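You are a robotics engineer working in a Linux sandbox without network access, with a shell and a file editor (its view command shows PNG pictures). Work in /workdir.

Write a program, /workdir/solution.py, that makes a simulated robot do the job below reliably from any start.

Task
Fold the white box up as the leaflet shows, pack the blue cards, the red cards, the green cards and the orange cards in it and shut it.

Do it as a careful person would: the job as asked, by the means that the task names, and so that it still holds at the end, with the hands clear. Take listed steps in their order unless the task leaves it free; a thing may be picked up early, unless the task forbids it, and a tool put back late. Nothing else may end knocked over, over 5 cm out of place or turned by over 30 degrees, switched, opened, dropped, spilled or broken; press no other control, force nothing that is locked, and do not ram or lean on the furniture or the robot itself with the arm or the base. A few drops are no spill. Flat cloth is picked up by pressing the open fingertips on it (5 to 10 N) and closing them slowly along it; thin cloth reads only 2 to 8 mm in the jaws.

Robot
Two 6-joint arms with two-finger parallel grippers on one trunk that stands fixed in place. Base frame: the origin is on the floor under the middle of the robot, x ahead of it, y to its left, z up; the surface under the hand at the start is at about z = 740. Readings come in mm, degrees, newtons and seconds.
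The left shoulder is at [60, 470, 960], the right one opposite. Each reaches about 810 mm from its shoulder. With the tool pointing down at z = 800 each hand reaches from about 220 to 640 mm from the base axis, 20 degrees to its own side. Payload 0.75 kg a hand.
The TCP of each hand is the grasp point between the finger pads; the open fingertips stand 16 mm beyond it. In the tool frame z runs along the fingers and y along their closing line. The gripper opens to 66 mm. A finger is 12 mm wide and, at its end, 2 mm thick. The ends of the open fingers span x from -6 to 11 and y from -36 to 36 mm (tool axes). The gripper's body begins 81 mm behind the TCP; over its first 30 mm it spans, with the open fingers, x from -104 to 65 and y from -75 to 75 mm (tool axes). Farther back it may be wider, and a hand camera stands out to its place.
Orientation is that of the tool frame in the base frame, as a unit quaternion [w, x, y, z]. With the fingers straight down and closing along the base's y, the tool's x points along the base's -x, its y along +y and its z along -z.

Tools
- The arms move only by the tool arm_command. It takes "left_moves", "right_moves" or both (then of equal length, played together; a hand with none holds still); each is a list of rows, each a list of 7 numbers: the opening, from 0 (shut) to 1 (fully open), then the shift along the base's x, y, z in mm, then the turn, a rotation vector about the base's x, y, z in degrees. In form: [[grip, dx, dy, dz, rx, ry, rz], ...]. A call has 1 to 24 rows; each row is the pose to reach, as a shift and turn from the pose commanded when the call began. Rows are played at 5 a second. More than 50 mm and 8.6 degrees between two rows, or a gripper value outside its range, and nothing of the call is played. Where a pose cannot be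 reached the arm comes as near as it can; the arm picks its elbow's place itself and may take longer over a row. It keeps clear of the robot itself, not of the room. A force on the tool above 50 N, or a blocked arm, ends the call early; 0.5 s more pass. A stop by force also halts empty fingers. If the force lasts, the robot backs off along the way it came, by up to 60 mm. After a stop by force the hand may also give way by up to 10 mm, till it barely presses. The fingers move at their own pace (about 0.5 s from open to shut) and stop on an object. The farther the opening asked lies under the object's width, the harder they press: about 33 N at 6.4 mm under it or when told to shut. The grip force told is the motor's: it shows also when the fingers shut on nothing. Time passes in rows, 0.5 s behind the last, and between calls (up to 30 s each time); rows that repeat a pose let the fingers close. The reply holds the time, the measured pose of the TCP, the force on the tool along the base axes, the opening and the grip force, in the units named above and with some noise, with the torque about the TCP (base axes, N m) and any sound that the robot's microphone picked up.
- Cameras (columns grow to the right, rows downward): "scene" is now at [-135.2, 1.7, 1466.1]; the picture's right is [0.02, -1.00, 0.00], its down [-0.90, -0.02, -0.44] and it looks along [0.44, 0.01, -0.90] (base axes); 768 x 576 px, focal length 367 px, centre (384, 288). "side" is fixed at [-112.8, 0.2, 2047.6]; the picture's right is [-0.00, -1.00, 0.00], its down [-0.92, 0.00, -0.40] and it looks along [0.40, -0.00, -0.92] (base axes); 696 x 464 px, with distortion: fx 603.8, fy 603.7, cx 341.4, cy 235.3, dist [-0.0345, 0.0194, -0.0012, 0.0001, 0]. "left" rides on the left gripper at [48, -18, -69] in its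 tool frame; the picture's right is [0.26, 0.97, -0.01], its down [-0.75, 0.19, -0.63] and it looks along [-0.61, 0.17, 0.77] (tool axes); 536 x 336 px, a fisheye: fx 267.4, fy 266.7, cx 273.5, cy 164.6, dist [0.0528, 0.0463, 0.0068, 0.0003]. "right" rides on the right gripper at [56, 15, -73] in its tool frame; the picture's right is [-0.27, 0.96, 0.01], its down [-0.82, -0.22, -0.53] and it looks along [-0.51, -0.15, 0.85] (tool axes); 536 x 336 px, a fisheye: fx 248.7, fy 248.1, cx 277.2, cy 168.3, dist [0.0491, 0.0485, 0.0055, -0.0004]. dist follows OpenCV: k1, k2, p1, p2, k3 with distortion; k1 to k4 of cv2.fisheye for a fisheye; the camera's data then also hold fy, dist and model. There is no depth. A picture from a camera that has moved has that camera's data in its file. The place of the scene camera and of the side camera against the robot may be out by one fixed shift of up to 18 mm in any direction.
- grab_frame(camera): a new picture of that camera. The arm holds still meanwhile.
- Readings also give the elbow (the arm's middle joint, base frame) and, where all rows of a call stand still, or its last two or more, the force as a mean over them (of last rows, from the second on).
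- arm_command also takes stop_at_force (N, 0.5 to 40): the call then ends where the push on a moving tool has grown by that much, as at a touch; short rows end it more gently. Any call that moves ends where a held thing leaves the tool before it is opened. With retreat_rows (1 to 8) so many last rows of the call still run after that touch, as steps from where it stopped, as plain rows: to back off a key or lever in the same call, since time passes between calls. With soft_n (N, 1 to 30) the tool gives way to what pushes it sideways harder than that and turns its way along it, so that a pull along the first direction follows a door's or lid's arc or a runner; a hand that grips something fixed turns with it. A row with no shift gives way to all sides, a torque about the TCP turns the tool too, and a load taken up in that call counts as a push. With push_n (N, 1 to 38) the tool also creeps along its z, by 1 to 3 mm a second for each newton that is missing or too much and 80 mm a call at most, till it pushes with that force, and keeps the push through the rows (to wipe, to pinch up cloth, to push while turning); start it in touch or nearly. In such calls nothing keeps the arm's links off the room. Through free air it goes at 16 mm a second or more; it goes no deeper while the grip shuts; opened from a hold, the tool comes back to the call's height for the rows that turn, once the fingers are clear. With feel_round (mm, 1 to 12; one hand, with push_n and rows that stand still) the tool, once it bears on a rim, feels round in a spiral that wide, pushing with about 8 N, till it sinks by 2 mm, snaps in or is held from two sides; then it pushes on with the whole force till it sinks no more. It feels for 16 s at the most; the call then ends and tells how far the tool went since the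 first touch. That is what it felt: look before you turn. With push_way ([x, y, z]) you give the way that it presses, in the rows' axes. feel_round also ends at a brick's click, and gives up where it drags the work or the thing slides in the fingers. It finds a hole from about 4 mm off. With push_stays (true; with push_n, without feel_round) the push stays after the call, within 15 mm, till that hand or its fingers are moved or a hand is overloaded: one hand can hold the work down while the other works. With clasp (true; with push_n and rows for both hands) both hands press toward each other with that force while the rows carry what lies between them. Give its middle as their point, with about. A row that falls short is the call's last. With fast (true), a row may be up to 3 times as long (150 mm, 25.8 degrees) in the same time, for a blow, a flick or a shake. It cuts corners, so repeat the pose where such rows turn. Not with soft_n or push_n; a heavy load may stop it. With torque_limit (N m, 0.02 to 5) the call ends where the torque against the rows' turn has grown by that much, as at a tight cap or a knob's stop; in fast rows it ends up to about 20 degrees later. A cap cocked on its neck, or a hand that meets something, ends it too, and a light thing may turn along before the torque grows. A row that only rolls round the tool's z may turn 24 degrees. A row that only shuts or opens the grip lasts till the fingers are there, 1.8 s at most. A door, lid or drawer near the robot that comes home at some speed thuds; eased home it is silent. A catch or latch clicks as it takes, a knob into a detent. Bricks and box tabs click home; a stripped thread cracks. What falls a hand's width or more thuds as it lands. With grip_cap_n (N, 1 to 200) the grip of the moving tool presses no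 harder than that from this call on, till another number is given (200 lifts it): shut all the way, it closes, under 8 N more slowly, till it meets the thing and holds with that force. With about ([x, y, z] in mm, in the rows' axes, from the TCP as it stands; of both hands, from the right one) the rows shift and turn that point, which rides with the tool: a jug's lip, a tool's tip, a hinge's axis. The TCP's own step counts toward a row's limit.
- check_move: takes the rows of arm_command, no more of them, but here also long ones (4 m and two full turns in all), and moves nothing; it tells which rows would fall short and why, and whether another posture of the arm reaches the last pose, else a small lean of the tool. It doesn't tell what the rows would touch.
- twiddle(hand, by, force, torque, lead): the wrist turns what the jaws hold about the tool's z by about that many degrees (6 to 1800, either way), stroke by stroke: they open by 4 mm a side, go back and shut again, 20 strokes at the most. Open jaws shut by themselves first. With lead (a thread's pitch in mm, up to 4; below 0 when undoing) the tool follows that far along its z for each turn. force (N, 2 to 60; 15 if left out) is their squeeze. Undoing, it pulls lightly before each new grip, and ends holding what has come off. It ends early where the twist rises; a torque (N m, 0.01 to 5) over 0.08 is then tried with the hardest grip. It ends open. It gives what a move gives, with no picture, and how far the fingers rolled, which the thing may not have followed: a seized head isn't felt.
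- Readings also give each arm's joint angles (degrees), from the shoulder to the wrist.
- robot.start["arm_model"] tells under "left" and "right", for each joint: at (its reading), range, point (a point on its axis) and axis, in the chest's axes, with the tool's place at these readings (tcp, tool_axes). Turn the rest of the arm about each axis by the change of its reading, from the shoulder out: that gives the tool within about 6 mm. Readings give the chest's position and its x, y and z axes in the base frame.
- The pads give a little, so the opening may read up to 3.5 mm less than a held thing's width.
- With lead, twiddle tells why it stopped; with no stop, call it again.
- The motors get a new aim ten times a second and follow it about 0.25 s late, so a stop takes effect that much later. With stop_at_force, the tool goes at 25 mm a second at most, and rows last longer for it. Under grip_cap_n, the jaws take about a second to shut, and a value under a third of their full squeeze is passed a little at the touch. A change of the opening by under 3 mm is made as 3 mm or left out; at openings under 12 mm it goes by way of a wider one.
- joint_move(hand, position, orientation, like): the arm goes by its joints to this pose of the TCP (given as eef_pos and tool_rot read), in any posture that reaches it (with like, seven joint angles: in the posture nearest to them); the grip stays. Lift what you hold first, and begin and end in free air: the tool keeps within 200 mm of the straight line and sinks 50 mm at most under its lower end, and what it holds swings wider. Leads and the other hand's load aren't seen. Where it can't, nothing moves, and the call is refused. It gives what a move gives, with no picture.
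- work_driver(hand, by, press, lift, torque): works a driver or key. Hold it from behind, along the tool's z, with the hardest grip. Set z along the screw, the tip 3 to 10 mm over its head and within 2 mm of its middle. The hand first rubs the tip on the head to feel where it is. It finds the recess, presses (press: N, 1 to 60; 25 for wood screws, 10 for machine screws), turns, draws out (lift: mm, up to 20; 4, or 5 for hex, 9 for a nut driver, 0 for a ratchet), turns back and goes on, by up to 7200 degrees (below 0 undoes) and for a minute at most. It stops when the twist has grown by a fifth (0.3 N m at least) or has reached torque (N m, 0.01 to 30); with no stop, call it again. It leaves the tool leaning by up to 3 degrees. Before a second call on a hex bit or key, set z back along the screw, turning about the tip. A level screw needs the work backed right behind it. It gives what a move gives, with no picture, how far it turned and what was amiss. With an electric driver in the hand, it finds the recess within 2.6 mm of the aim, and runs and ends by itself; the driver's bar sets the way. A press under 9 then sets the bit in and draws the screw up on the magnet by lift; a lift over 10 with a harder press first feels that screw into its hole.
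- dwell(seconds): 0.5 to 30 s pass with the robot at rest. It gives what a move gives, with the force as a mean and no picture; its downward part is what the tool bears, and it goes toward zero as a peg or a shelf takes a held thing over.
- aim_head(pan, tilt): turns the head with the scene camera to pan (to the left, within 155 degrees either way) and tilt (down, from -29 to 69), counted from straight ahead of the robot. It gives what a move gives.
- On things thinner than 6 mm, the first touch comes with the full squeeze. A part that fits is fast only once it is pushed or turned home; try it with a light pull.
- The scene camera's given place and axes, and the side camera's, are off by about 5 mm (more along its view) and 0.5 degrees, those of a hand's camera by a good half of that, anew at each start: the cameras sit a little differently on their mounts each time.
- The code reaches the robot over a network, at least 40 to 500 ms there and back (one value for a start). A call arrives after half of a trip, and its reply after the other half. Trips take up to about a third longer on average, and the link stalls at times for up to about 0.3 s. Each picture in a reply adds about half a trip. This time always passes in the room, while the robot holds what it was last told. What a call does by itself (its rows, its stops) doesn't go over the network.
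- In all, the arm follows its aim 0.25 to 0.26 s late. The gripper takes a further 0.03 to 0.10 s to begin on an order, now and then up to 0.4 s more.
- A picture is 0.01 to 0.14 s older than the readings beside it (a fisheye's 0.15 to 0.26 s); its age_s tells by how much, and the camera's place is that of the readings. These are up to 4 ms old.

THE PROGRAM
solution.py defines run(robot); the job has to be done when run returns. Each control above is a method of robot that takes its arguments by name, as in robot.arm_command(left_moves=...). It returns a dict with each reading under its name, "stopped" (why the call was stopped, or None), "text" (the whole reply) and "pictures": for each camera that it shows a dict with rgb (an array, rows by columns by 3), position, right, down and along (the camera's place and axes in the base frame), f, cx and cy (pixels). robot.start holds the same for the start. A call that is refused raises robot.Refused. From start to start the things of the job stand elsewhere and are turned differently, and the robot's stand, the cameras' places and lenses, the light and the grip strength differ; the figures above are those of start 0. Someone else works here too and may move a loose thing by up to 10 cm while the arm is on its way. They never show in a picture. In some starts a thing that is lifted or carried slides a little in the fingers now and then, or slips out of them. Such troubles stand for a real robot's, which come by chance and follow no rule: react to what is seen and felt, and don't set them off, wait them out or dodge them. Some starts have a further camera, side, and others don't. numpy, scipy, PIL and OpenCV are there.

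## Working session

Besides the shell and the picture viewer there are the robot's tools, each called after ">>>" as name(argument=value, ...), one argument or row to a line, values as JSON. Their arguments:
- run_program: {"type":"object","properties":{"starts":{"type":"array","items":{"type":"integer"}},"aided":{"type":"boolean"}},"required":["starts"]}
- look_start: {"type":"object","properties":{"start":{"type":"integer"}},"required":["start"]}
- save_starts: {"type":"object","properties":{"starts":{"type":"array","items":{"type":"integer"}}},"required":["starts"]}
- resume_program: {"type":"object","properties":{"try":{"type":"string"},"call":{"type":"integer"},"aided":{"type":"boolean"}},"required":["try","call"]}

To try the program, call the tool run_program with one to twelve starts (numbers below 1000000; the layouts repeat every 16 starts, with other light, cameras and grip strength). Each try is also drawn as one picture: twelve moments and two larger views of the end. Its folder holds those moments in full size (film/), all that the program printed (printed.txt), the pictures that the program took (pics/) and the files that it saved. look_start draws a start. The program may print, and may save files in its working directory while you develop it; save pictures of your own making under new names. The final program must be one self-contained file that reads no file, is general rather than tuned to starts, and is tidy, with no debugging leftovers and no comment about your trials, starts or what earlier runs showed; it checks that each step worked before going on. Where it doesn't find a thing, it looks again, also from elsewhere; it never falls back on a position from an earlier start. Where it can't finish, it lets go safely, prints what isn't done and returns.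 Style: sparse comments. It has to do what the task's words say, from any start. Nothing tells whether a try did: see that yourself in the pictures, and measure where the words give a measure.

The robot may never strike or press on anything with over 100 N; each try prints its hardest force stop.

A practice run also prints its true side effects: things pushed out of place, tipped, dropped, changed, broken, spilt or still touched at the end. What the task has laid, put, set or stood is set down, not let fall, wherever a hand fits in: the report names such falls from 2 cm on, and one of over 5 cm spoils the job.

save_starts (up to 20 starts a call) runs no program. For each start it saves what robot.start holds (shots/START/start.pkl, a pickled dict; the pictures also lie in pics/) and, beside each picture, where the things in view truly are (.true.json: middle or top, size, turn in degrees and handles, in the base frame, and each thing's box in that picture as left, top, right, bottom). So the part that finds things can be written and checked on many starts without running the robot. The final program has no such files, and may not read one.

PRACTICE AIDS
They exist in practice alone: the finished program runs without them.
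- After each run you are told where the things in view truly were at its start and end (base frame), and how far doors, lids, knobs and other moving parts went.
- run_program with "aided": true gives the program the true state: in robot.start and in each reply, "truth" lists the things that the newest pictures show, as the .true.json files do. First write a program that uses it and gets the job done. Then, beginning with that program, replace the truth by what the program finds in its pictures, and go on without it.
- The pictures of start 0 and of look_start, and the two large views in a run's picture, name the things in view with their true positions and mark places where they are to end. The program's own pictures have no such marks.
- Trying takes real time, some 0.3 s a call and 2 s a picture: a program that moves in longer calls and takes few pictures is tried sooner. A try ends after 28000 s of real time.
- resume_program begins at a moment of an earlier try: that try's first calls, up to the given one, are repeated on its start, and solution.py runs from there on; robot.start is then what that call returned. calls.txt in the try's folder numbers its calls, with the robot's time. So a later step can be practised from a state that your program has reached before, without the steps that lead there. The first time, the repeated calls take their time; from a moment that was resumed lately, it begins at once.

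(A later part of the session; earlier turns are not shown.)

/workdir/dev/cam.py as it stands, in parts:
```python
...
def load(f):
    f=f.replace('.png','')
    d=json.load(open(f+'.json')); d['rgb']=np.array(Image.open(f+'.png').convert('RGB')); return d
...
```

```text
truly, at the start (base frame, mm): white box middle [444.0, -25.0, 751.0], turned -9.0 degrees; blue cards middle [711.0, 285.0, 759.0], turned -15.0 degrees; white box inside top [445.0, -23.0, 753.0], turned -9.0 degrees; red cards middle [461.0, -294.0, 759.0], turned -95.0 degrees; green cards middle [335.0, 339.0, 759.0], turned -119.0 degrees; orange cards middle [622.0, -263.0, 759.0], turned 171.0 degrees; white box left lid wing middle [359.0, 202.0, 751.0], turned to 0.0 degrees (shut 90.0, open 0.0); white box left back ear middle [332.0, 101.0, 751.0], turned to 0.0 degrees (shut 90.0, open 0.0); white box lid middle [478.0, 180.0, 751.0], turned to 0.0 degrees (shut 90.0, open 0.0); white box back wall middle [462.0, 80.0, 751.0], turned to -0.0 degrees (shut 90.0, open 0.0); white box left front ear middle [298.0, -110.0, 751.0], turned to -0.0 degrees (shut 90.0, open 0.0); white box lid flap middle [494.0, 275.0, 751.0], turned to 0.0 degrees (shut 90.0, open 0.0); white box left side middle [315.0, -4.0, 751.0], turned to 0.0 degrees (shut 90.0, open 0.0); white box front wall middle [427.0, -130.0, 751.0], turned to -0.0 degrees (shut 90.0, open 0.0); white box wall top middle [422.0, -157.0, 751.0], turned to -0.0 degrees (shut 90.0, open 0.0); white box inner wall middle [418.0, -184.0, 751.0], turned to -0.0 degrees (shut 90.0, open 0.0)
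truly, at the end (base frame, mm): white box middle [405.0, -33.0, 751.0], turned -1.0 degrees; blue cards middle [364.0, -18.0, 762.0], turned -91.0 degrees; white box inside top [405.0, -31.0, 753.0], turned -1.0 degrees; red cards middle [443.0, -28.0, 762.0], turned 89.0 degrees; green cards middle [443.0, -21.0, 779.0], turned -91.0 degrees; orange cards middle [362.0, -26.0, 779.0], turned -91.0 degrees; white box left front ear middle [327.0, -110.0, 776.0], turned to 89.6 degrees (shut 90.0, open 0.0); white box wall top middle [404.0, -111.0, 800.0], turned to 85.9 degrees (shut 90.0, open 0.0); white box front wall middle [404.0, -115.0, 776.0], turned to 89.4 degrees (shut 90.0, open 0.0); white box inner wall middle [404.0, -108.0, 777.0], turned to 93.2 degrees (shut 90.0, open 0.0); white box lid flap middle [404.0, -103.0, 776.0], turned to 85.6 degrees (shut 90.0, open 0.0); white box left back ear middle [327.0, 46.0, 776.0], turned to 89.4 degrees (shut 90.0, open 0.0); white box right front ear middle [481.0, -112.0, 776.0], turned to 89.6 degrees (shut 90.0, open 0.0); white box left side middle [298.0, -32.0, 776.0], turned to 90.0 degrees (shut 90.0, open 0.0); white box left lid wing middle [303.0, -27.0, 779.0], turned to 90.0 degrees (shut 90.0, open 0.0); white box back wall middle [406.0, 50.0, 776.0], turned to 87.5 degrees (shut 90.0, open 0.0)
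truly, parts that move: white box left lid wing turns from 90 (shut) to 0 (open) degrees: 0 at the start, 0 to 172 on the way, 90 at the end; white box left back ear turns from 90 (shut) to 0 (open) degrees: 0 at the start, -12.5 to 172 on the way, 89.4 at the end; white box lid turns from 90 (shut) to 0 (open) degrees: 0 at the start, -0.8 to 94.1 on the way, 94.1 at the end; white box back wall turns from 90 (shut) to 0 (open) degrees: -0 at the start, -0.5 to 90.6 on the way, 87.5 at the end; white box left front ear turns from 90 (shut) to 0 (open) degrees: -0 at the start, -0.1 to 172 on the way, 89.6 at the end; white box lid flap turns from 90 (shut) to 0 (open) degrees: 0 at the start, -0.2 to 119.3 on the way, 85.6 at the end; white box left side turns from 90 (shut) to 0 (open) degrees: 0 at the start, -2.7 to 133 on the way, 90 at the end; white box front wall turns from 90 (shut) to 0 (open) degrees: -0 at the start, -0.1 to 91.5 on the way, 89.4 at the end
folding the far side: the near side slipped off the fingers

start 236: the program ran to its end; ended at 1207 s after 607 calls; force stops 0; side effects: none; picture: runs/095_start236/film.png
truly, at the start (base frame, mm): white box middle [401.0, -1.0, 742.0], turned 7.0 degrees; blue cards middle [533.0, 395.0, 749.0], turned 81.0 degrees; white box inside top [401.0, 0.0, 743.0], turned 7.0 degrees; red cards middle [432.0, -282.0, 749.0], turned 125.0 degrees; green cards middle [311.0, 410.0, 749.0], turned -127.0 degrees; orange cards middle [641.0, -221.0, 749.0], turned -64.0 degrees; white box left front ear middle [285.0, -125.0, 742.0], turned to -0.0 degrees (shut 90.0, open 0.0); white box front wall middle [415.0, -107.0, 742.0], turned to -0.0 degrees (shut 90.0, open 0.0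); white box wall top middle [418.0, -135.0, 742.0], turned to -0.0 degrees (shut 90.0, open 0.0); white box left side middle [271.0, -18.0, 742.0], turned to 0.0 degrees (shut 90.0, open 0.0); white box inner wall middle [422.0, -162.0, 742.0], turned to -0.0 degrees (shut 90.0, open 0.0); white box left lid wing middle [254.0, 192.0, 742.0], turned to 0.0 degrees (shut 90.0, open 0.0); white box left back ear middle [257.0, 86.0, 742.0], turned to 0.0 degrees (shut 90.0, open 0.0); white box lid middle [374.0, 204.0, 742.0], turned to 0.0 degrees (shut 90.0, open 0.0); white box back wall middle [387.0, 104.0, 742.0], turned to -0.0 degrees (shut 90.0, open 0.0); white box right front ear middle [545.0, -91.0, 742.0], turned to -0.0 degrees (shut 90.0, open 0.0)
truly, at the end (base frame, mm): white box middle [405.0, -27.0, 742.0], turned 0.0 degrees; blue cards middle [363.0, -18.0, 752.0], turned 90.0 degrees; white box inside top [405.0, -25.0, 743.0], turned 0.0 degrees; red cards middle [444.0, -22.0, 752.0], turned -90.0 degrees; green cards middle [443.0, -19.0, 769.0], turned -90.0 degrees; orange cards middle [361.0, -19.0, 769.0], turned 91.0 degrees; white box left front ear middle [327.0, -105.0, 766.0], turned to 89.6 degrees (shut 90.0, open 0.0); white box wall top middle [405.0, -105.0, 791.0], turned to 88.4 degrees (shut 90.0, open 0.0); white box front wall middle [405.0, -108.0, 766.0], turned to 89.4 degrees (shut 90.0, open 0.0); white box inner wall middle [405.0, -101.0, 767.0], turned to 90.8 degrees (shut 90.0, open 0.0); white box lid flap middle [405.0, -97.0, 767.0], turned to 86.0 degrees (shut 90.0, open 0.0); white box left back ear middle [326.0, 52.0, 766.0], turned to 89.5 degrees (shut 90.0, open 0.0); white box right front ear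 middle [482.0, -105.0, 766.0], turned to 89.6 degrees (shut 90.0, open 0.0); white box back wall middle [405.0, 56.0, 766.0], turned to 87.5 degrees (shut 90.0, open 0.0); white box left side middle [298.0, -27.0, 766.0], turned to 89.4 degrees (shut 90.0, open 0.0); white box left lid wing middle [303.0, -22.0, 770.0], turned to 89.6 degrees (shut 90.0, open 0.0)
truly, parts that move: white box left front ear turns from 90 (shut) to 0 (open) degrees: -0 at the start, -1.6 to 172 on the way, 89.6 at the end; white box front wall turns from 90 (shut) to 0 (open) degrees: -0 at the start, -0 to 91.5 on the way, 89.4 at the end; white box wall top turns from 90 (shut) to 0 (open) degrees: -0 at the start, -0 to 157.6 on the way, 88.4 at the end; white box left side turns from 90 (shut) to 0 (open) degrees: 0 at the start, 0 to 135.2 on the way, 89.4 at the end; white box inner wall turns from 90 (shut) to 0 (open) degrees: -0 at the start, -0 to 107.5 on the way, 90.8 at the end; white box left lid wing turns from 90 (shut) to 0 (open) degrees: 0 at the start, 0 to 172 on the way, 89.6 at the end; white box left back ear turns from 90 (shut) to 0 (open) degrees: 0 at the start, -19.7 to 172 on the way, 89.5 at the end; white box lid turns from 90 (shut) to 0 (open) degrees: 0 at the start, -0.8 to 93.7 on the way, 93.7 at the end
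laying the box ready: the red cards were moved
packing the red cards: the red cards slipped out of the fingers

start 237: the program ran to its end; ended at 1340 s after 635 calls; force stops 0; side effects: none; picture: runs/095_start237/film.png
truly, at the start (base frame, mm): white box middle [459.0, -86.0, 737.0], turned -2.0 degrees; blue cards middle [580.0, 426.0, 745.0], turned 0.0 degrees; white box inside top [459.0, -84.0, 739.0], turned -2.0 degrees; red cards middle [684.0, -368.0, 745.0], turned -60.0 degrees; green cards middle [380.0, -359.0, 745.0], turned -142.0 degrees; orange cards middle [468.0, 308.0, 745.0], turned 147.0 degrees; white box inner wall middle [455.0, -247.0, 737.0], turned to -0.0 degrees (shut 90.0, open 0.0); white box wall top middle [455.0, -220.0, 737.0], turned to -0.0 degrees (shut 90.0, open 0.0); white box front wall middle [456.0, -192.0, 737.0], turned to -0.0 degrees (shut 90.0, open 0.0); white box left front ear middle [325.0, -189.0, 737.0], turned to -0.0 degrees (shut 90.0, open 0.0); white box left lid wing middle [345.0, 128.0, 737.0], turned to 0.0 degrees (shut 90.0, open 0.0); white box left back ear middle [331.0, 24.0, 737.0], turned to 0.0 degrees (shut 90.0, open 0.0); white box lid middle [465.0, 121.0, 737.0], turned to 0.0 degrees (shut 90.0, open 0.0); white box left side middle [328.0, -82.0, 737.0], turned to 0.0 degrees (shut 90.0, open 0.0); white box back wall middle [462.0, 20.0, 737.0], turned to -0.0 degrees (shut 90.0, open 0.0); white box right front ear middle [587.0, -197.0, 737.0], turned to -0.0 degrees (shut 90.0, open 0.0)
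truly, at the end (base frame, mm): white box middle [410.0, -32.0, 737.0], turned -1.0 degrees; blue cards middle [369.0, -27.0, 748.0], turned -91.0 degrees; white box inside top [410.0, -30.0, 739.0], turned -1.0 degrees; red cards middle [451.0, -22.0, 748.0], turned 89.0 degrees; green cards middle [452.0, -23.0, 766.0], turned 88.0 degrees; orange cards middle [370.0, -31.0, 766.0], turned -91.0 degrees; white box left front ear middle [332.0, -109.0, 761.0], turned to 89.6 degrees (shut 90.0, open 0.0); white box wall top middle [409.0, -110.0, 786.0], turned to 87.9 degrees (shut 90.0, open 0.0); white box front wall middle [409.0, -114.0, 762.0], turned to 89.4 degrees (shut 90.0, open 0.0); white box inner wall middle [409.0, -107.0, 762.0], turned to 91.3 degrees (shut 90.0, open 0.0); white box lid flap middle [409.0, -102.0, 761.0], turned to 85.6 degrees (shut 90.0, open 0.0); white box left back ear middle [333.0, 48.0, 761.0], turned to 89.5 degrees (shut 90.0, open 0.0); white box right front ear middle [487.0, -111.0, 762.0], turned to 89.6 degrees (shut 90.0, open 0.0); white box left side middle [304.0, -30.0, 762.0], turned to 90.5 degrees (shut 90.0, open 0.0); white box left lid wing middle [308.0, -26.0, 765.0], turned to 88.9 degrees (shut 90.0, open 0.0); white box back wall middle [412.0, 51.0, 762.0], turned to 87.5 degrees (shut 90.0, open 0.0)
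truly, parts that move: white box inner wall turns from 90 (shut) to 0 (open) degrees: -0 at the start, -0 to 107.4 on the way, 91.3 at the end; white box wall top turns from 90 (shut) to 0 (open) degrees: -0 at the start, -0 to 157.3 on the way, 87.9 at the end; white box front wall turns from 90 (shut) to 0 (open) degrees: -0 at the start, -0 to 91.5 on the way, 89.4 at the end; white box left front ear turns from 90 (shut) to 0 (open) degrees: -0 at the start, -2.6 to 172 on the way, 89.6 at the end; white box left lid wing turns from 90 (shut) to 0 (open) degrees: 0 at the start, -2.4 to 171.2 on the way, 88.9 at the end; white box left back ear turns from 90 (shut) to 0 (open) degrees: 0 at the start, -7.6 to 172 on the way, 89.5 at the end; white box lid turns from 90 (shut) to 0 (open) degrees: 0 at the start, -4.8 to 94.2 on the way, 94.2 at the end; white box left side turns from 90 (shut) to 0 (open) degrees: 0 at the start, -5.2 to 136.1 on the way, 90.5 at the end
packing the orange cards: the orange cards slipped out of the fingers

start 238: the program ran to its end; ended at 1106 s after 546 calls; force stops 0; side effects: none; picture: runs/095_start238/film.png
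truly, at the start (base frame, mm): white box middle [425.0, -101.0, 748.0], turned -5.0 degrees; blue cards middle [399.0, 328.0, 757.0], turned 85.0 degrees; white box inside top [425.0, -100.0, 750.0], turned -5.0 degrees; red cards middle [622.0, 289.0, 757.0], turned -141.0 degrees; green cards middle [274.0, -397.0, 757.0], turned -91.0 degrees; orange cards middle [496.0, -389.0, 757.0], turned 33.0 degrees; white box wall top middle [413.0, -235.0, 748.0], turned to -0.0 degrees (shut 90.0, open 0.0); white box inner wall middle [410.0, -262.0, 748.0], turned to -0.0 degrees (shut 90.0, open 0.0); white box front wall middle [415.0, -207.0, 748.0], turned to -0.0 degrees (shut 90.0, open 0.0); white box left lid wing middle [325.0, 119.0, 748.0], turned to 0.0 degrees (shut 90.0, open 0.0); white box left back ear middle [305.0, 16.0, 748.0], turned to 0.0 degrees (shut 90.0, open 0.0); white box lid middle [445.0, 105.0, 748.0], turned to 0.0 degrees (shut 90.0, open 0.0); white box left front ear middle [285.0, -196.0, 748.0], turned to -0.0 degrees (shut 90.0, open 0.0); white box back wall middle [435.0, 4.0, 748.0], turned to -0.0 degrees (shut 90.0, open 0.0); white box right front ear middle [546.0, -221.0, 748.0], turned to -0.0 degrees (shut 90.0, open 0.0); white box lid flap middle [454.0, 201.0, 748.0], turned to 0.0 degrees (shut 90.0, open 0.0)
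truly, at the end (base frame, mm): white box middle [399.0, -29.0, 748.0], turned -1.0 degrees; blue cards middle [359.0, -19.0, 760.0], turned 89.0 degrees; white box inside top [399.0, -27.0, 750.0], turned -1.0 degrees; red cards middle [441.0, -15.0, 760.0], turned 89.0 degrees; green cards middle [436.0, -23.0, 779.0], turned 89.0 degrees; orange cards middle [358.0, -22.0, 779.0], turned -92.0 degrees; white box left front ear middle [320.0, -106.0, 773.0], turned to 89.6 degrees (shut 90.0, open 0.0); white box wall top middle [397.0, -107.0, 797.0], turned to 89.2 degrees (shut 90.0, open 0.0); white box front wall middle [397.0, -110.0, 773.0], turned to 89.4 degrees (shut 90.0, open 0.0); white box inner wall middle [398.0, -103.0, 773.0], turned to 90.0 degrees (shut 90.0, open 0.0); white box lid flap middle [398.0, -99.0, 774.0], turned to 86.0 degrees (shut 90.0, open 0.0); white box left back ear middle [320.0, 51.0, 773.0], turned to 89.5 degrees (shut 90.0, open 0.0); white box right front ear middle [475.0, -108.0, 773.0], turned to 89.6 degrees (shut 90.0, open 0.0); white box left side middle [292.0, -27.0, 773.0], turned to 89.4 degrees (shut 90.0, open 0.0); white box left lid wing middle [296.0, -23.0, 777.0], turned to 89.0 degrees (shut 90.0, open 0.0); white box back wall middle [400.0, 54.0, 773.0], turned to 87.5 degrees (shut 90.0, open 0.0)
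truly, parts that move: white box wall top turns from 90 (shut) to 0 (open) degrees: -0 at the start, -0 to 157.8 on the way, 89.2 at the end; white box inner wall turns from 90 (shut) to 0 (open) degrees: -0 at the start, -0 to 101 on the way, 90 at the end; white box front wall turns from 90 (shut) to 0 (open) degrees: -0 at the start, -0 to 91.5 on the way, 89.4 at the end; white box left lid wing turns from 90 (shut) to 0 (open) degrees: 0 at the start, 0 to 172 on the way, 89 at the end; white box left back ear turns from 90 (shut) to 0 (open) degrees: 0 at the start, -14.3 to 172 on the way, 89.5 at the end; white box lid turns from 90 (shut) to 0 (open) degrees: 0 at the start, -0.8 to 93.7 on the way, 93.7 at the end; white box left front ear turns from 90 (shut) to 0 (open) degrees: -0 at the start, -2.1 to 172 on the way, 89.6 at the end; white box back wall turns from 90 (shut) to 0 (open) degrees: -0 at the start, -0.3 to 90.5 on the way, 87.5 at the end

start 239: the program ran to its end; ended at 1136 s after 575 calls; force stops 0; side effects: none; picture: runs/095_start239/film.png
truly, at the start (base frame, mm): white box middle [443.0, -23.0, 744.0], turned 11.0 degrees; blue cards middle [389.0, 352.0, 752.0], turned 121.0 degrees; white box inside top [442.0, -22.0, 746.0], turned 11.0 degrees; red cards middle [663.0, -284.0, 752.0], turned -17.0 degrees; green cards middle [408.0, -383.0, 752.0], turned -88.0 degrees; orange cards middle [526.0, 308.0, 752.0], turned 2.0 degrees; white box left back ear middle [294.0, 56.0, 744.0], turned to 0.0 degrees (shut 90.0, open 0.0); white box left lid wing middle [285.0, 161.0, 744.0], turned to 0.0 degrees (shut 90.0, open 0.0); white box back wall middle [423.0, 81.0, 744.0], turned to -0.0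 degrees (shut 90.0, open 0.0); white box lid middle [404.0, 180.0, 744.0], turned to 0.0 degrees (shut 90.0, open 0.0); white box left side middle [314.0, -48.0, 744.0], turned to 0.0 degrees (shut 90.0, open 0.0); white box left front ear middle [334.0, -153.0, 744.0], turned to -0.0 degrees (shut 90.0, open 0.0); white box lid flap middle [386.0, 275.0, 744.0], turned to 0.0 degrees (shut 90.0, open 0.0); white box right lid wing middle [522.0, 206.0, 744.0], turned to 0.0 degrees (shut 90.0, open 0.0); white box right back ear middle [552.0, 105.0, 744.0], turned to 0.0 degrees (shut 90.0, open 0.0); white box front wall middle [462.0, -128.0, 744.0], turned to -0.0 degrees (shut 90.0, open 0.0)
truly, at the end (base frame, mm): white box middle [399.0, -31.0, 744.0], turned 0.0 degrees; blue cards middle [359.0, -22.0, 755.0], turned 90.0 degrees; white box inside top [399.0, -29.0, 746.0], turned 0.0 degrees; red cards middle [441.0, -30.0, 755.0], turned 91.0 degrees; green cards middle [441.0, -26.0, 772.0], turned 90.0 degrees; orange cards middle [356.0, -23.0, 772.0], turned -90.0 degrees; white box left front ear middle [323.0, -110.0, 769.0], turned to 89.6 degrees (shut 90.0, open 0.0); white box wall top middle [400.0, -109.0, 793.0], turned to 90.9 degrees (shut 90.0, open 0.0); white box front wall middle [400.0, -112.0, 769.0], turned to 89.4 degrees (shut 90.0, open 0.0); white box inner wall middle [400.0, -105.0, 769.0], turned to 88.3 degrees (shut 90.0, open 0.0); white box lid flap middle [400.0, -101.0, 769.0], turned to 85.7 degrees (shut 90.0, open 0.0); white box left back ear middle [319.0, 47.0, 769.0], turned to 89.5 degrees (shut 90.0, open 0.0); white box right front ear middle [477.0, -108.0, 769.0], turned to 89.6 degrees (shut 90.0,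 open 0.0); white box left side middle [293.0, -32.0, 769.0], turned to 89.5 degrees (shut 90.0, open 0.0); white box left lid wing middle [297.0, -27.0, 772.0], turned to 89.8 degrees (shut 90.0, open 0.0); white box back wall middle [399.0, 52.0, 769.0], turned to 87.5 degrees (shut 90.0, open 0.0)
truly, parts that move: white box left back ear turns from 90 (shut) to 0 (open) degrees: 0 at the start, -13.9 to 172 on the way, 89.5 at the end; white box left lid wing turns from 90 (shut) to 0 (open) degrees: 0 at the start, 0 to 172 on the way, 89.8 at the end; white box back wall turns from 90 (shut) to 0 (open) degrees: -0 at the start, -0.3 to 90.5 on the way, 87.5 at the end; white box lid turns from 90 (shut) to 0 (open) degrees: 0 at the start, -1.7 to 94 on the way, 94 at the end; white box left side turns from 90 (shut) to 0 (open) degrees: 0 at the start, 0 to 135.6 on the way, 89.5 at the end; white box left front ear turns from 90 (shut) to 0 (open) degrees: -0 at the start, -2.4 to 172 on the way, 89.6 at the end; white box lid flap turns from 90 (shut) to 0 (open) degrees: 0 at the start, 0 to 125.1 on the way, 85.7 at the end; white box right lid wing turns from 90 (shut) to 0 (open) degrees: 0 at the start, 0 to 172 on the way, 90.9 at the end

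start 240: the program ran to its end; ended at 1253 s after 574 calls; force stops 0; side effects: none; picture: runs/095_start240/film.png
truly, at the start (base frame, mm): white box middle [396.0, -119.0, 742.0], turned -13.0 degrees; blue cards middle [296.0, -354.0, 750.0], turned 15.0 degrees; white box inside top [396.0, -117.0, 743.0], turned -13.0 degrees; red cards middle [373.0, 264.0, 750.0], turned -36.0 degrees; green cards middle [515.0, -391.0, 750.0], turned -160.0 degrees; orange cards middle [445.0, 348.0, 750.0], turned 169.0 degrees; white box front wall middle [371.0, -222.0, 742.0], turned to -0.0 degrees (shut 90.0, open 0.0); white box wall top middle [365.0, -250.0, 742.0], turned to -0.0 degrees (shut 90.0, open 0.0); white box inner wall middle [358.0, -276.0, 742.0], turned to -0.0 degrees (shut 90.0, open 0.0); white box left front ear middle [243.0, -193.0, 742.0], turned to -0.0 degrees (shut 90.0, open 0.0); white box right front ear middle [498.0, -254.0, 742.0], turned to -0.0 degrees (shut 90.0, open 0.0); white box left side middle [268.0, -89.0, 742.0], turned to 0.0 degrees (shut 90.0, open 0.0); white box right side middle [523.0, -149.0, 742.0], turned to 0.0 degrees (shut 90.0, open 0.0); white box left lid wing middle [327.0, 114.0, 742.0], turned to 0.0 degrees (shut 90.0, open 0.0); white box back wall middle [420.0, -16.0, 742.0], turned to -0.0 degrees (shut 90.0, open 0.0); white box left back ear middle [293.0, 14.0, 742.0], turned to 0.0 degrees (shut 90.0, open 0.0)
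truly, at the end (base frame, mm): white box middle [402.0, -32.0, 742.0], turned -1.0 degrees; blue cards middle [360.0, -31.0, 753.0], turned -91.0 degrees; white box inside top [402.0, -30.0, 743.0], turned -1.0 degrees; red cards middle [445.0, -28.0, 753.0], turned 88.0 degrees; green cards middle [444.0, -26.0, 772.0], turned 89.0 degrees; white box left front ear middle [324.0, -110.0, 767.0], turned to 89.6 degrees (shut 90.0, open 0.0); white box wall top middle [401.0, -111.0, 791.0], turned to 85.2 degrees (shut 90.0, open 0.0); white box front wall middle [401.0, -114.0, 767.0], turned to 89.4 degrees (shut 90.0, open 0.0); white box inner wall middle [401.0, -107.0, 767.0], turned to 94.1 degrees (shut 90.0, open 0.0); white box lid flap middle [401.0, -103.0, 769.0], turned to 86.8 degrees (shut 90.0, open 0.0); white box left back ear middle [324.0, 47.0, 767.0], turned to 89.9 degrees (shut 90.0, open 0.0); white box left side middle [295.0, -31.0, 767.0], turned to 89.3 degrees (shut 90.0, open 0.0); white box left lid wing middle [300.0, -27.0, 771.0], turned to 90.0 degrees (shut 90.0, open 0.0); white box back wall middle [403.0, 50.0, 767.0], turned to 87.7 degrees (shut 90.0, open 0.0); white box lid middle [402.0, -25.0, 790.0], turned to 92.9 degrees (shut 90.0, open 0.0)
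truly, parts that move: white box front wall turns from 90 (shut) to 0 (open) degrees: -0 at the start, -0 to 91.6 on the way, 89.4 at the end; white box wall top turns from 90 (shut) to 0 (open) degrees: -0 at the start, -0 to 157.7 on the way, 85.2 at the end; white box inner wall turns from 90 (shut) to 0 (open) degrees: -0 at the start, -0 to 111 on the way, 94.1 at the end; white box left front ear turns from 90 (shut) to 0 (open) degrees: -0 at the start, -2.2 to 172 on the way, 89.6 at the end; white box right front ear turns from 90 (shut) to 0 (open) degrees: -0 at the start, -2 to 172 on the way, 89.6 at the end; white box left side turns from 90 (shut) to 0 (open) degrees: 0 at the start, 0 to 136 on the way, 89.3 at the end; white box right side turns from 90 (shut) to 0 (open) degrees: 0 at the start, -0.1 to 135.5 on the way, 89.3 at the end; white box left lid wing turns from 90 (shut) to 0 (open) degrees: 0 at the start, 0 to 172 on the way, 90 at the end

start 241: the program ran to its end; ended at 1257 s after 550 calls; force stops 0; side effects: none; picture: runs/095_start241/film.png
truly, at the start (base frame, mm): white box middle [463.0, -113.0, 746.0], turned 6.0 degrees; blue cards middle [418.0, 276.0, 753.0], turned -55.0 degrees; white box inside top [463.0, -112.0, 748.0], turned 6.0 degrees; red cards middle [442.0, -388.0, 753.0], turned 84.0 degrees; green cards middle [610.0, 339.0, 753.0], turned -167.0 degrees; orange cards middle [533.0, -365.0, 753.0], turned -89.0 degrees; white box left lid wing middle [320.0, 83.0, 746.0], turned to 0.0 degrees (shut 90.0, open 0.0); white box lid middle [441.0, 93.0, 746.0], turned to 0.0 degrees (shut 90.0, open 0.0); white box left front ear middle [344.0, -234.0, 746.0], turned to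 -0.0 degrees (shut 90.0, open 0.0); white box lid flap middle [431.0, 189.0, 746.0], turned to 0.0 degrees (shut 90.0, open 0.0); white box left side middle [333.0, -127.0, 746.0], turned to 0.0 degrees (shut 90.0, open 0.0); white box left back ear middle [322.0, -22.0, 746.0], turned to 0.0 degrees (shut 90.0, open 0.0); white box front wall middle [474.0, -219.0, 746.0], turned to -0.0 degrees (shut 90.0, open 0.0); white box wall top middle [477.0, -247.0, 746.0], turned to -0.0 degrees (shut 90.0, open 0.0); white box back wall middle [452.0, -8.0, 746.0], turned to -0.0 degrees (shut 90.0, open 0.0); white box inner wall middle [480.0, -274.0, 746.0], turned to -0.0 degrees (shut 90.0, open 0.0)
truly, at the end (base frame, mm): white box middle [402.0, -23.0, 746.0], turned 0.0 degrees; blue cards middle [362.0, -17.0, 756.0], turned 90.0 degrees; white box inside top [403.0, -21.0, 748.0], turned 0.0 degrees; red cards middle [440.0, -16.0, 756.0], turned -91.0 degrees; green cards middle [442.0, -13.0, 773.0], turned 91.0 degrees; orange cards middle [358.0, -20.0, 773.0], turned 90.0 degrees; white box left front ear middle [325.0, -101.0, 771.0], turned to 89.6 degrees (shut 90.0, open 0.0); white box wall top middle [402.0, -101.0, 795.0], turned to 86.4 degrees (shut 90.0, open 0.0); white box front wall middle [402.0, -105.0, 771.0], turned to 89.4 degrees (shut 90.0, open 0.0); white box inner wall middle [402.0, -98.0, 771.0], turned to 92.7 degrees (shut 90.0, open 0.0); white box lid flap middle [402.0, -93.0, 769.0], turned to 85.0 degrees (shut 90.0, open 0.0); white box left back ear middle [324.0, 56.0, 770.0], turned to 89.5 degrees (shut 90.0, open 0.0); white box right front ear middle [479.0, -102.0, 771.0], turned to 89.6 degrees (shut 90.0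, open 0.0); white box left side middle [296.0, -22.0, 771.0], turned to 90.2 degrees (shut 90.0, open 0.0); white box back wall middle [403.0, 60.0, 771.0], turned to 87.6 degrees (shut 90.0, open 0.0); white box left lid wing middle [300.0, -17.0, 773.0], turned to 88.4 degrees (shut 90.0, open 0.0)
truly, parts that move: white box left lid wing turns from 90 (shut) to 0 (open) degrees: 0 at the start, -0.1 to 168.7 on the way, 88.4 at the end; white box lid turns from 90 (shut) to 0 (open) degrees: 0 at the start, -3.8 to 94.8 on the way, 94.8 at the end; white box left front ear turns from 90 (shut) to 0 (open) degrees: -0 at the start, -4.9 to 172 on the way, 89.6 at the end; white box lid flap turns from 90 (shut) to 0 (open) degrees: 0 at the start, 0 to 121.9 on the way, 85 at the end; white box left side turns from 90 (shut) to 0 (open) degrees: 0 at the start, 0 to 137.4 on the way, 90.2 at the end; white box left back ear turns from 90 (shut) to 0 (open) degrees: 0 at the start, -11.5 to 172 on the way, 89.5 at the end; white box front wall turns from 90 (shut) to 0 (open) degrees: -0 at the start, -0 to 91.5 on the way, 89.4 at the end; white box wall top turns from 90 (shut) to 0 (open) degrees: -0 at the start, -0 to 157.6 on the way, 86.4 at the end

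start 242: the program ran to its end; ended at 1120 s after 542 calls; force stops 0; side effects: none; picture: runs/095_start242/film.png
truly, at the start (base frame, mm): white box middle [397.0, -72.0, 749.0], turned 14.0 degrees; blue cards middle [385.0, -375.0, 757.0], turned 126.0 degrees; white box inside top [397.0, -70.0, 750.0], turned 14.0 degrees; red cards middle [650.0, -230.0, 757.0], turned 118.0 degrees; green cards middle [271.0, 359.0, 757.0], turned -46.0 degrees; orange cards middle [431.0, 387.0, 757.0], turned -110.0 degrees; white box left side middle [270.0, -104.0, 749.0], turned to 0.0 degrees (shut 90.0, open 0.0); white box left front ear middle [296.0, -208.0, 749.0], turned to -0.0 degrees (shut 90.0, open 0.0); white box front wall middle [423.0, -175.0, 749.0], turned to -0.0 degrees (shut 90.0, open 0.0); white box wall top middle [430.0, -202.0, 749.0], turned to -0.0 degrees (shut 90.0, open 0.0); white box inner wall middle [437.0, -229.0, 749.0], turned to -0.0 degrees (shut 90.0, open 0.0); white box left back ear middle [244.0, -2.0, 749.0], turned to 0.0 degrees (shut 90.0, open 0.0); white box back wall middle [371.0, 31.0, 749.0], turned to -0.0 degrees (shut 90.0, open 0.0); white box lid middle [346.0, 129.0, 749.0], turned to 0.0 degrees (shut 90.0, open 0.0); white box lid flap middle [322.0, 222.0, 749.0], turned to 0.0 degrees (shut 90.0, open 0.0); white box left lid wing middle [228.0, 102.0, 749.0], turned to 0.0 degrees (shut 90.0, open 0.0)
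truly, at the end (base frame, mm): white box middle [404.0, -25.0, 749.0], turned 0.0 degrees; blue cards middle [367.0, -20.0, 760.0], turned -90.0 degrees; white box inside top [404.0, -23.0, 750.0], turned 0.0 degrees; red cards middle [444.0, -19.0, 760.0], turned -90.0 degrees; orange cards middle [364.0, -18.0, 778.0], turned -90.0 degrees; white box left front ear middle [327.0, -104.0, 774.0], turned to 89.6 degrees (shut 90.0, open 0.0); white box wall top middle [405.0, -104.0, 798.0], turned to 90.4 degrees (shut 90.0, open 0.0); white box front wall middle [405.0, -107.0, 774.0], turned to 89.4 degrees (shut 90.0, open 0.0); white box inner wall middle [405.0, -100.0, 774.0], turned to 88.8 degrees (shut 90.0, open 0.0); white box lid flap middle [405.0, -95.0, 775.0], turned to 86.3 degrees (shut 90.0, open 0.0); white box left back ear middle [325.0, 53.0, 774.0], turned to 89.5 degrees (shut 90.0, open 0.0); white box right front ear middle [482.0, -103.0, 774.0], turned to 89.6 degrees (shut 90.0, open 0.0); white box back wall middle [404.0, 58.0, 774.0], turned to 87.5 degrees (shut 90.0, open 0.0); white box left side middle [298.0, -25.0, 774.0], turned to 89.4 degrees (shut 90.0, open 0.0); white box left lid wing middle [302.0, -21.0, 778.0], turned to 89.2 degrees (shut 90.0, open 0.0); white box lid middle [404.0, -18.0, 797.0], turned to 93.4 degrees (shut 90.0, open 0.0)
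truly, parts that move: white box left side turns from 90 (shut) to 0 (open) degrees: 0 at the start, 0 to 136.3 on the way, 89.4 at the end; white box left front ear turns from 90 (shut) to 0 (open) degrees: -0 at the start, -3.4 to 172 on the way, 89.6 at the end; white box front wall turns from 90 (shut) to 0 (open) degrees: -0 at the start, -0 to 91.5 on the way, 89.4 at the end; white box wall top turns from 90 (shut) to 0 (open) degrees: -0 at the start, -0 to 157.2 on the way, 90.4 at the end; white box inner wall turns from 90 (shut) to 0 (open) degrees: -0 at the start, -0 to 107.5 on the way, 88.8 at the end; white box left back ear turns from 90 (shut) to 0 (open) degrees: 0 at the start, -11.3 to 172 on the way, 89.5 at the end; white box back wall turns from 90 (shut) to 0 (open) degrees: -0 at the start, -1.4 to 90.5 on the way, 87.5 at the end; white box lid turns from 90 (shut) to 0 (open) degrees: 0 at the start, -3.9 to 93.4 on the way, 93.4 at the end

start 243: the program ran to its end; ended at 1182 s after 557 calls; force stops 0; side effects: none; picture: runs/095_start243/film.png
truly, at the start (base frame, mm): white box middle [355.0, -21.0, 732.0], turned 6.0 degrees; blue cards middle [334.0, -354.0, 740.0], turned 179.0 degrees; white box inside top [355.0, -20.0, 733.0], turned 6.0 degrees; red cards middle [536.0, -380.0, 740.0], turned -41.0 degrees; green cards middle [339.0, 376.0, 740.0], turned -173.0 degrees; orange cards middle [569.0, 236.0, 740.0], turned -164.0 degrees; white box back wall middle [344.0, 84.0, 732.0], turned to -0.0 degrees (shut 90.0, open 0.0); white box lid middle [332.0, 185.0, 732.0], turned to 0.0 degrees (shut 90.0, open 0.0); white box inner wall middle [373.0, -182.0, 732.0], turned to -0.0 degrees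 (shut 90.0, open 0.0); white box wall top middle [370.0, -155.0, 732.0], turned to -0.0 degrees (shut 90.0, open 0.0); white box left back ear middle [213.0, 69.0, 732.0], turned to 0.0 degrees (shut 90.0, open 0.0); white box front wall middle [367.0, -127.0, 732.0], turned to -0.0 degrees (shut 90.0, open 0.0); white box right back ear middle [474.0, 98.0, 732.0], turned to 0.0 degrees (shut 90.0, open 0.0); white box left lid wing middle [212.0, 174.0, 732.0], turned to 0.0 degrees (shut 90.0, open 0.0); white box right lid wing middle [452.0, 201.0, 732.0], turned to 0.0 degrees (shut 90.0, open 0.0); white box lid flap middle [322.0, 281.0, 732.0], turned to 0.0 degrees (shut 90.0, open 0.0)
truly, at the end (base frame, mm): white box middle [400.0, -32.0, 732.0], turned -3.0 degrees; blue cards middle [360.0, -27.0, 743.0], turned 87.0 degrees; white box inside top [401.0, -30.0, 733.0], turned -3.0 degrees; red cards middle [442.0, -25.0, 743.0], turned 87.0 degrees; green cards middle [440.0, -25.0, 761.0], turned -92.0 degrees; orange cards middle [358.0, -17.0, 761.0], turned 87.0 degrees; white box left front ear middle [320.0, -107.0, 756.0], turned to 89.6 degrees (shut 90.0, open 0.0); white box wall top middle [397.0, -111.0, 781.0], turned to 84.1 degrees (shut 90.0, open 0.0); white box front wall middle [397.0, -114.0, 756.0], turned to 89.4 degrees (shut 90.0, open 0.0); white box inner wall middle [397.0, -107.0, 757.0], turned to 95.0 degrees (shut 90.0, open 0.0); white box lid flap middle [397.0, -102.0, 758.0], turned to 86.2 degrees (shut 90.0, open 0.0); white box left back ear middle [326.0, 50.0, 756.0], turned to 89.5 degrees (shut 90.0, open 0.0); white box right front ear middle [474.0, -114.0, 757.0], turned to 89.6 degrees (shut 90.0,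 open 0.0); white box left side middle [294.0, -27.0, 756.0], turned to 90.9 degrees (shut 90.0, open 0.0); white box left lid wing middle [299.0, -23.0, 761.0], turned to 89.5 degrees (shut 90.0, open 0.0); white box back wall middle [404.0, 50.0, 756.0], turned to 87.5 degrees (shut 90.0, open 0.0)
truly, parts that move: white box back wall turns from 90 (shut) to 0 (open) degrees: -0 at the start, -1.2 to 90.5 on the way, 87.5 at the end; white box lid turns from 90 (shut) to 0 (open) degrees: 0 at the start, -1.2 to 93.5 on the way, 93.5 at the end; white box inner wall turns from 90 (shut) to 0 (open) degrees: -0 at the start, -0 to 119.1 on the way, 95 at the end; white box wall top turns from 90 (shut) to 0 (open) degrees: -0 at the start, -0 to 157.3 on the way, 84.1 at the end; white box left back ear turns from 90 (shut) to 0 (open) degrees: 0 at the start, -10.8 to 172 on the way, 89.5 at the end; white box front wall turns from 90 (shut) to 0 (open) degrees: -0 at the start, -0 to 91.5 on the way, 89.4 at the end; white box right back ear turns from 90 (shut) to 0 (open) degrees: 0 at the start, -10.3 to 172 on the way, 89.5 at the end; white box left lid wing turns from 90 (shut) to 0 (open) degrees: 0 at the start, 0 to 172 on the way, 89.5 at the end
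```

```bash
cd /workdir && cmp solution.py final_095.py && cmp solution.py runs/095_start240/solution.py; ls runs/095_start240/pics | tail -40; for s in $(seq 232 243); do echo "$s: $(cat runs/095_start$s/printed.txt | tr '\n' '|')"; done; python3 -c "
from PIL import Image
import glob
f=sorted(glob.glob('runs/095_start240/film/*'));print(f[-1],Image.open(f[-1]).size)"
```

```text
529_left.json
529_left.png
548_scene.json
548_scene.png
551_scene.json
551_scene.png
553_left.json
553_left.png
554_right.json
554_right.png
556_scene.json
556_scene.png
558_left.json
558_left.png
559_right.json
559_right.png
562_scene.json
562_scene.png
571_scene.json
571_scene.png
573_left.json
573_left.png
574_right.json
574_right.png
577_scene.json
577_scene.png
586_scene.json
586_scene.png
587_right.json
587_right.png
593_scene.json
593_scene.png
594_right.json
594_right.png
602_scene.json
602_scene.png
604_left.json
604_left.png
605_right.json
605_right.png
232: 
233: folding the far wing: the near side slipped off the fingers|
234: 
235: folding the far side: the near side slipped off the fingers|
236: laying the box ready: the red cards were moved|packing the red cards: the red cards slipped out of the fingers|
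237: packing the orange cards: the orange cards slipped out of the fingers|
238: 
239: 
240: 
241: 
242: 
243: 
runs/095_start240/film/11_1253s.png (640, 400)
```

View /workdir/runs/095_start240/film.png

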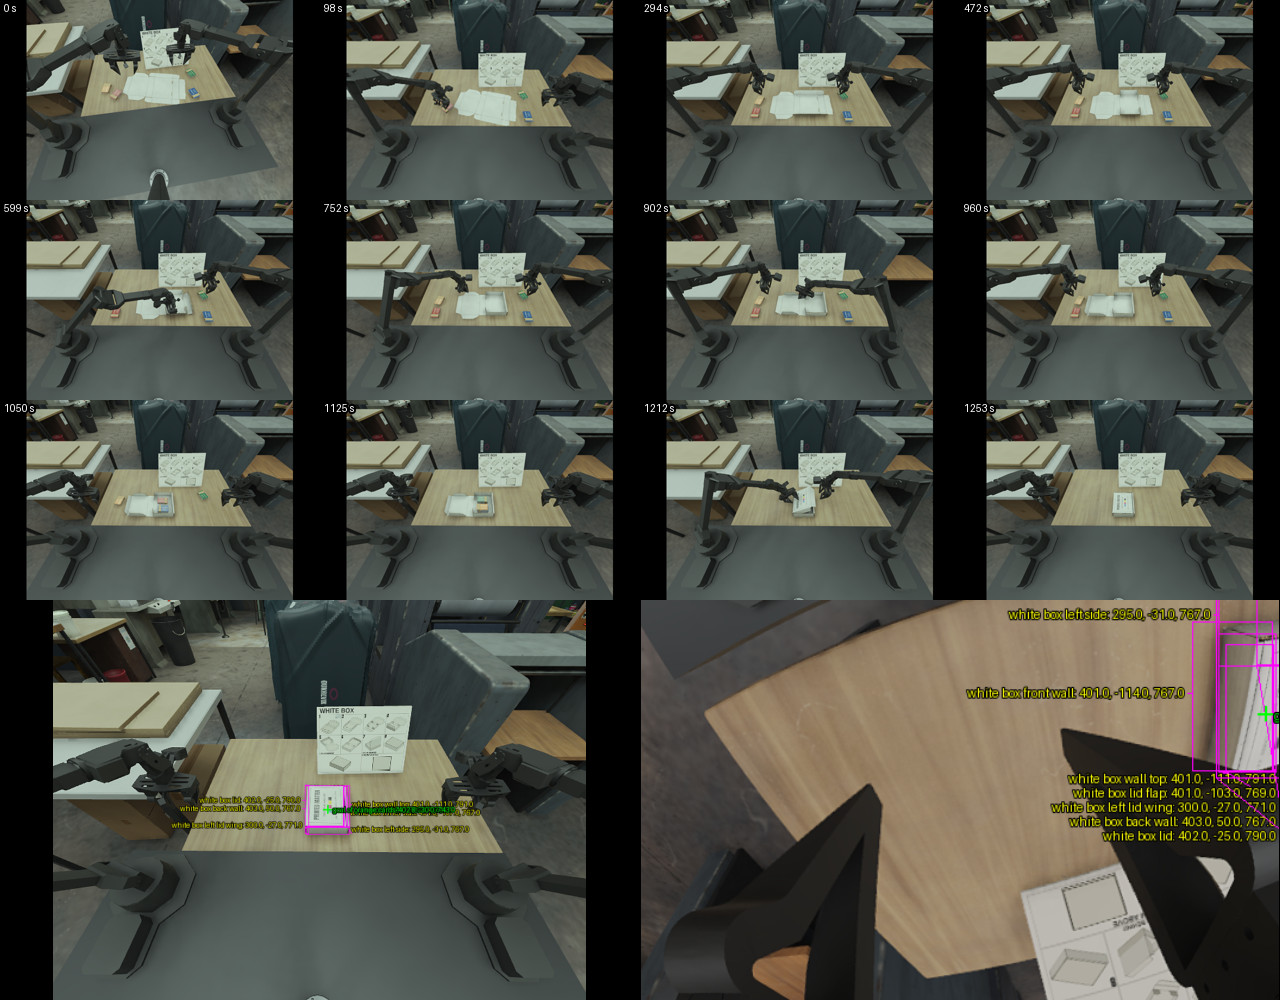

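```bash
cd /workdir && cat > /tmp/mm.py <<'E'
import glob, json, numpy as np, cv2
def crop(f,p,h):
    d=json.load(open(f[:-4]+'.json')); im=cv2.imread(f)
    if 'position' not in d: d=d.get('camera',d)
    v=np.array(p)-d['position']; z=v@d['along']
    c=(d['cx']+d['f']*(v@d['right'])/z, d['cy']+d['f']*(v@d['down'])/z)
    return cv2.resize(cv2.getRectSubPix(im,(2*h,2*h),c),(250,250),interpolation=cv2.INTER_CUBIC)
rows=[]
for s in range(232,244):
    sc=sorted(glob.glob(f'runs/095_start{s}/pics/*_scene.png'))
    l=sorted(glob.glob(f'runs/095_start{s}/pics/*_left.png'))[-1]
    r=sorted(glob.glob(f'runs/095_start{s}/pics/*_right.png'))[-1]
    t=[crop(sc[-5],(403,-10,780),75),crop(sc[-1],(403,-10,780),75)]+[cv2.resize(cv2.imread(x),(399,250)) for x in (l,r)]
    row=np.hstack(t); cv2.putText(row,str(s),(4,20),0,0.7,(0,0,255),2); rows.append(row)
cv2.imwrite('pics/end095_a.png',np.vstack(rows[:6])); cv2.imwrite('pics/end095_b.png',np.vstack(rows[6:]))
E
python3 /tmp/mm.py
```

```text
(no output)
```

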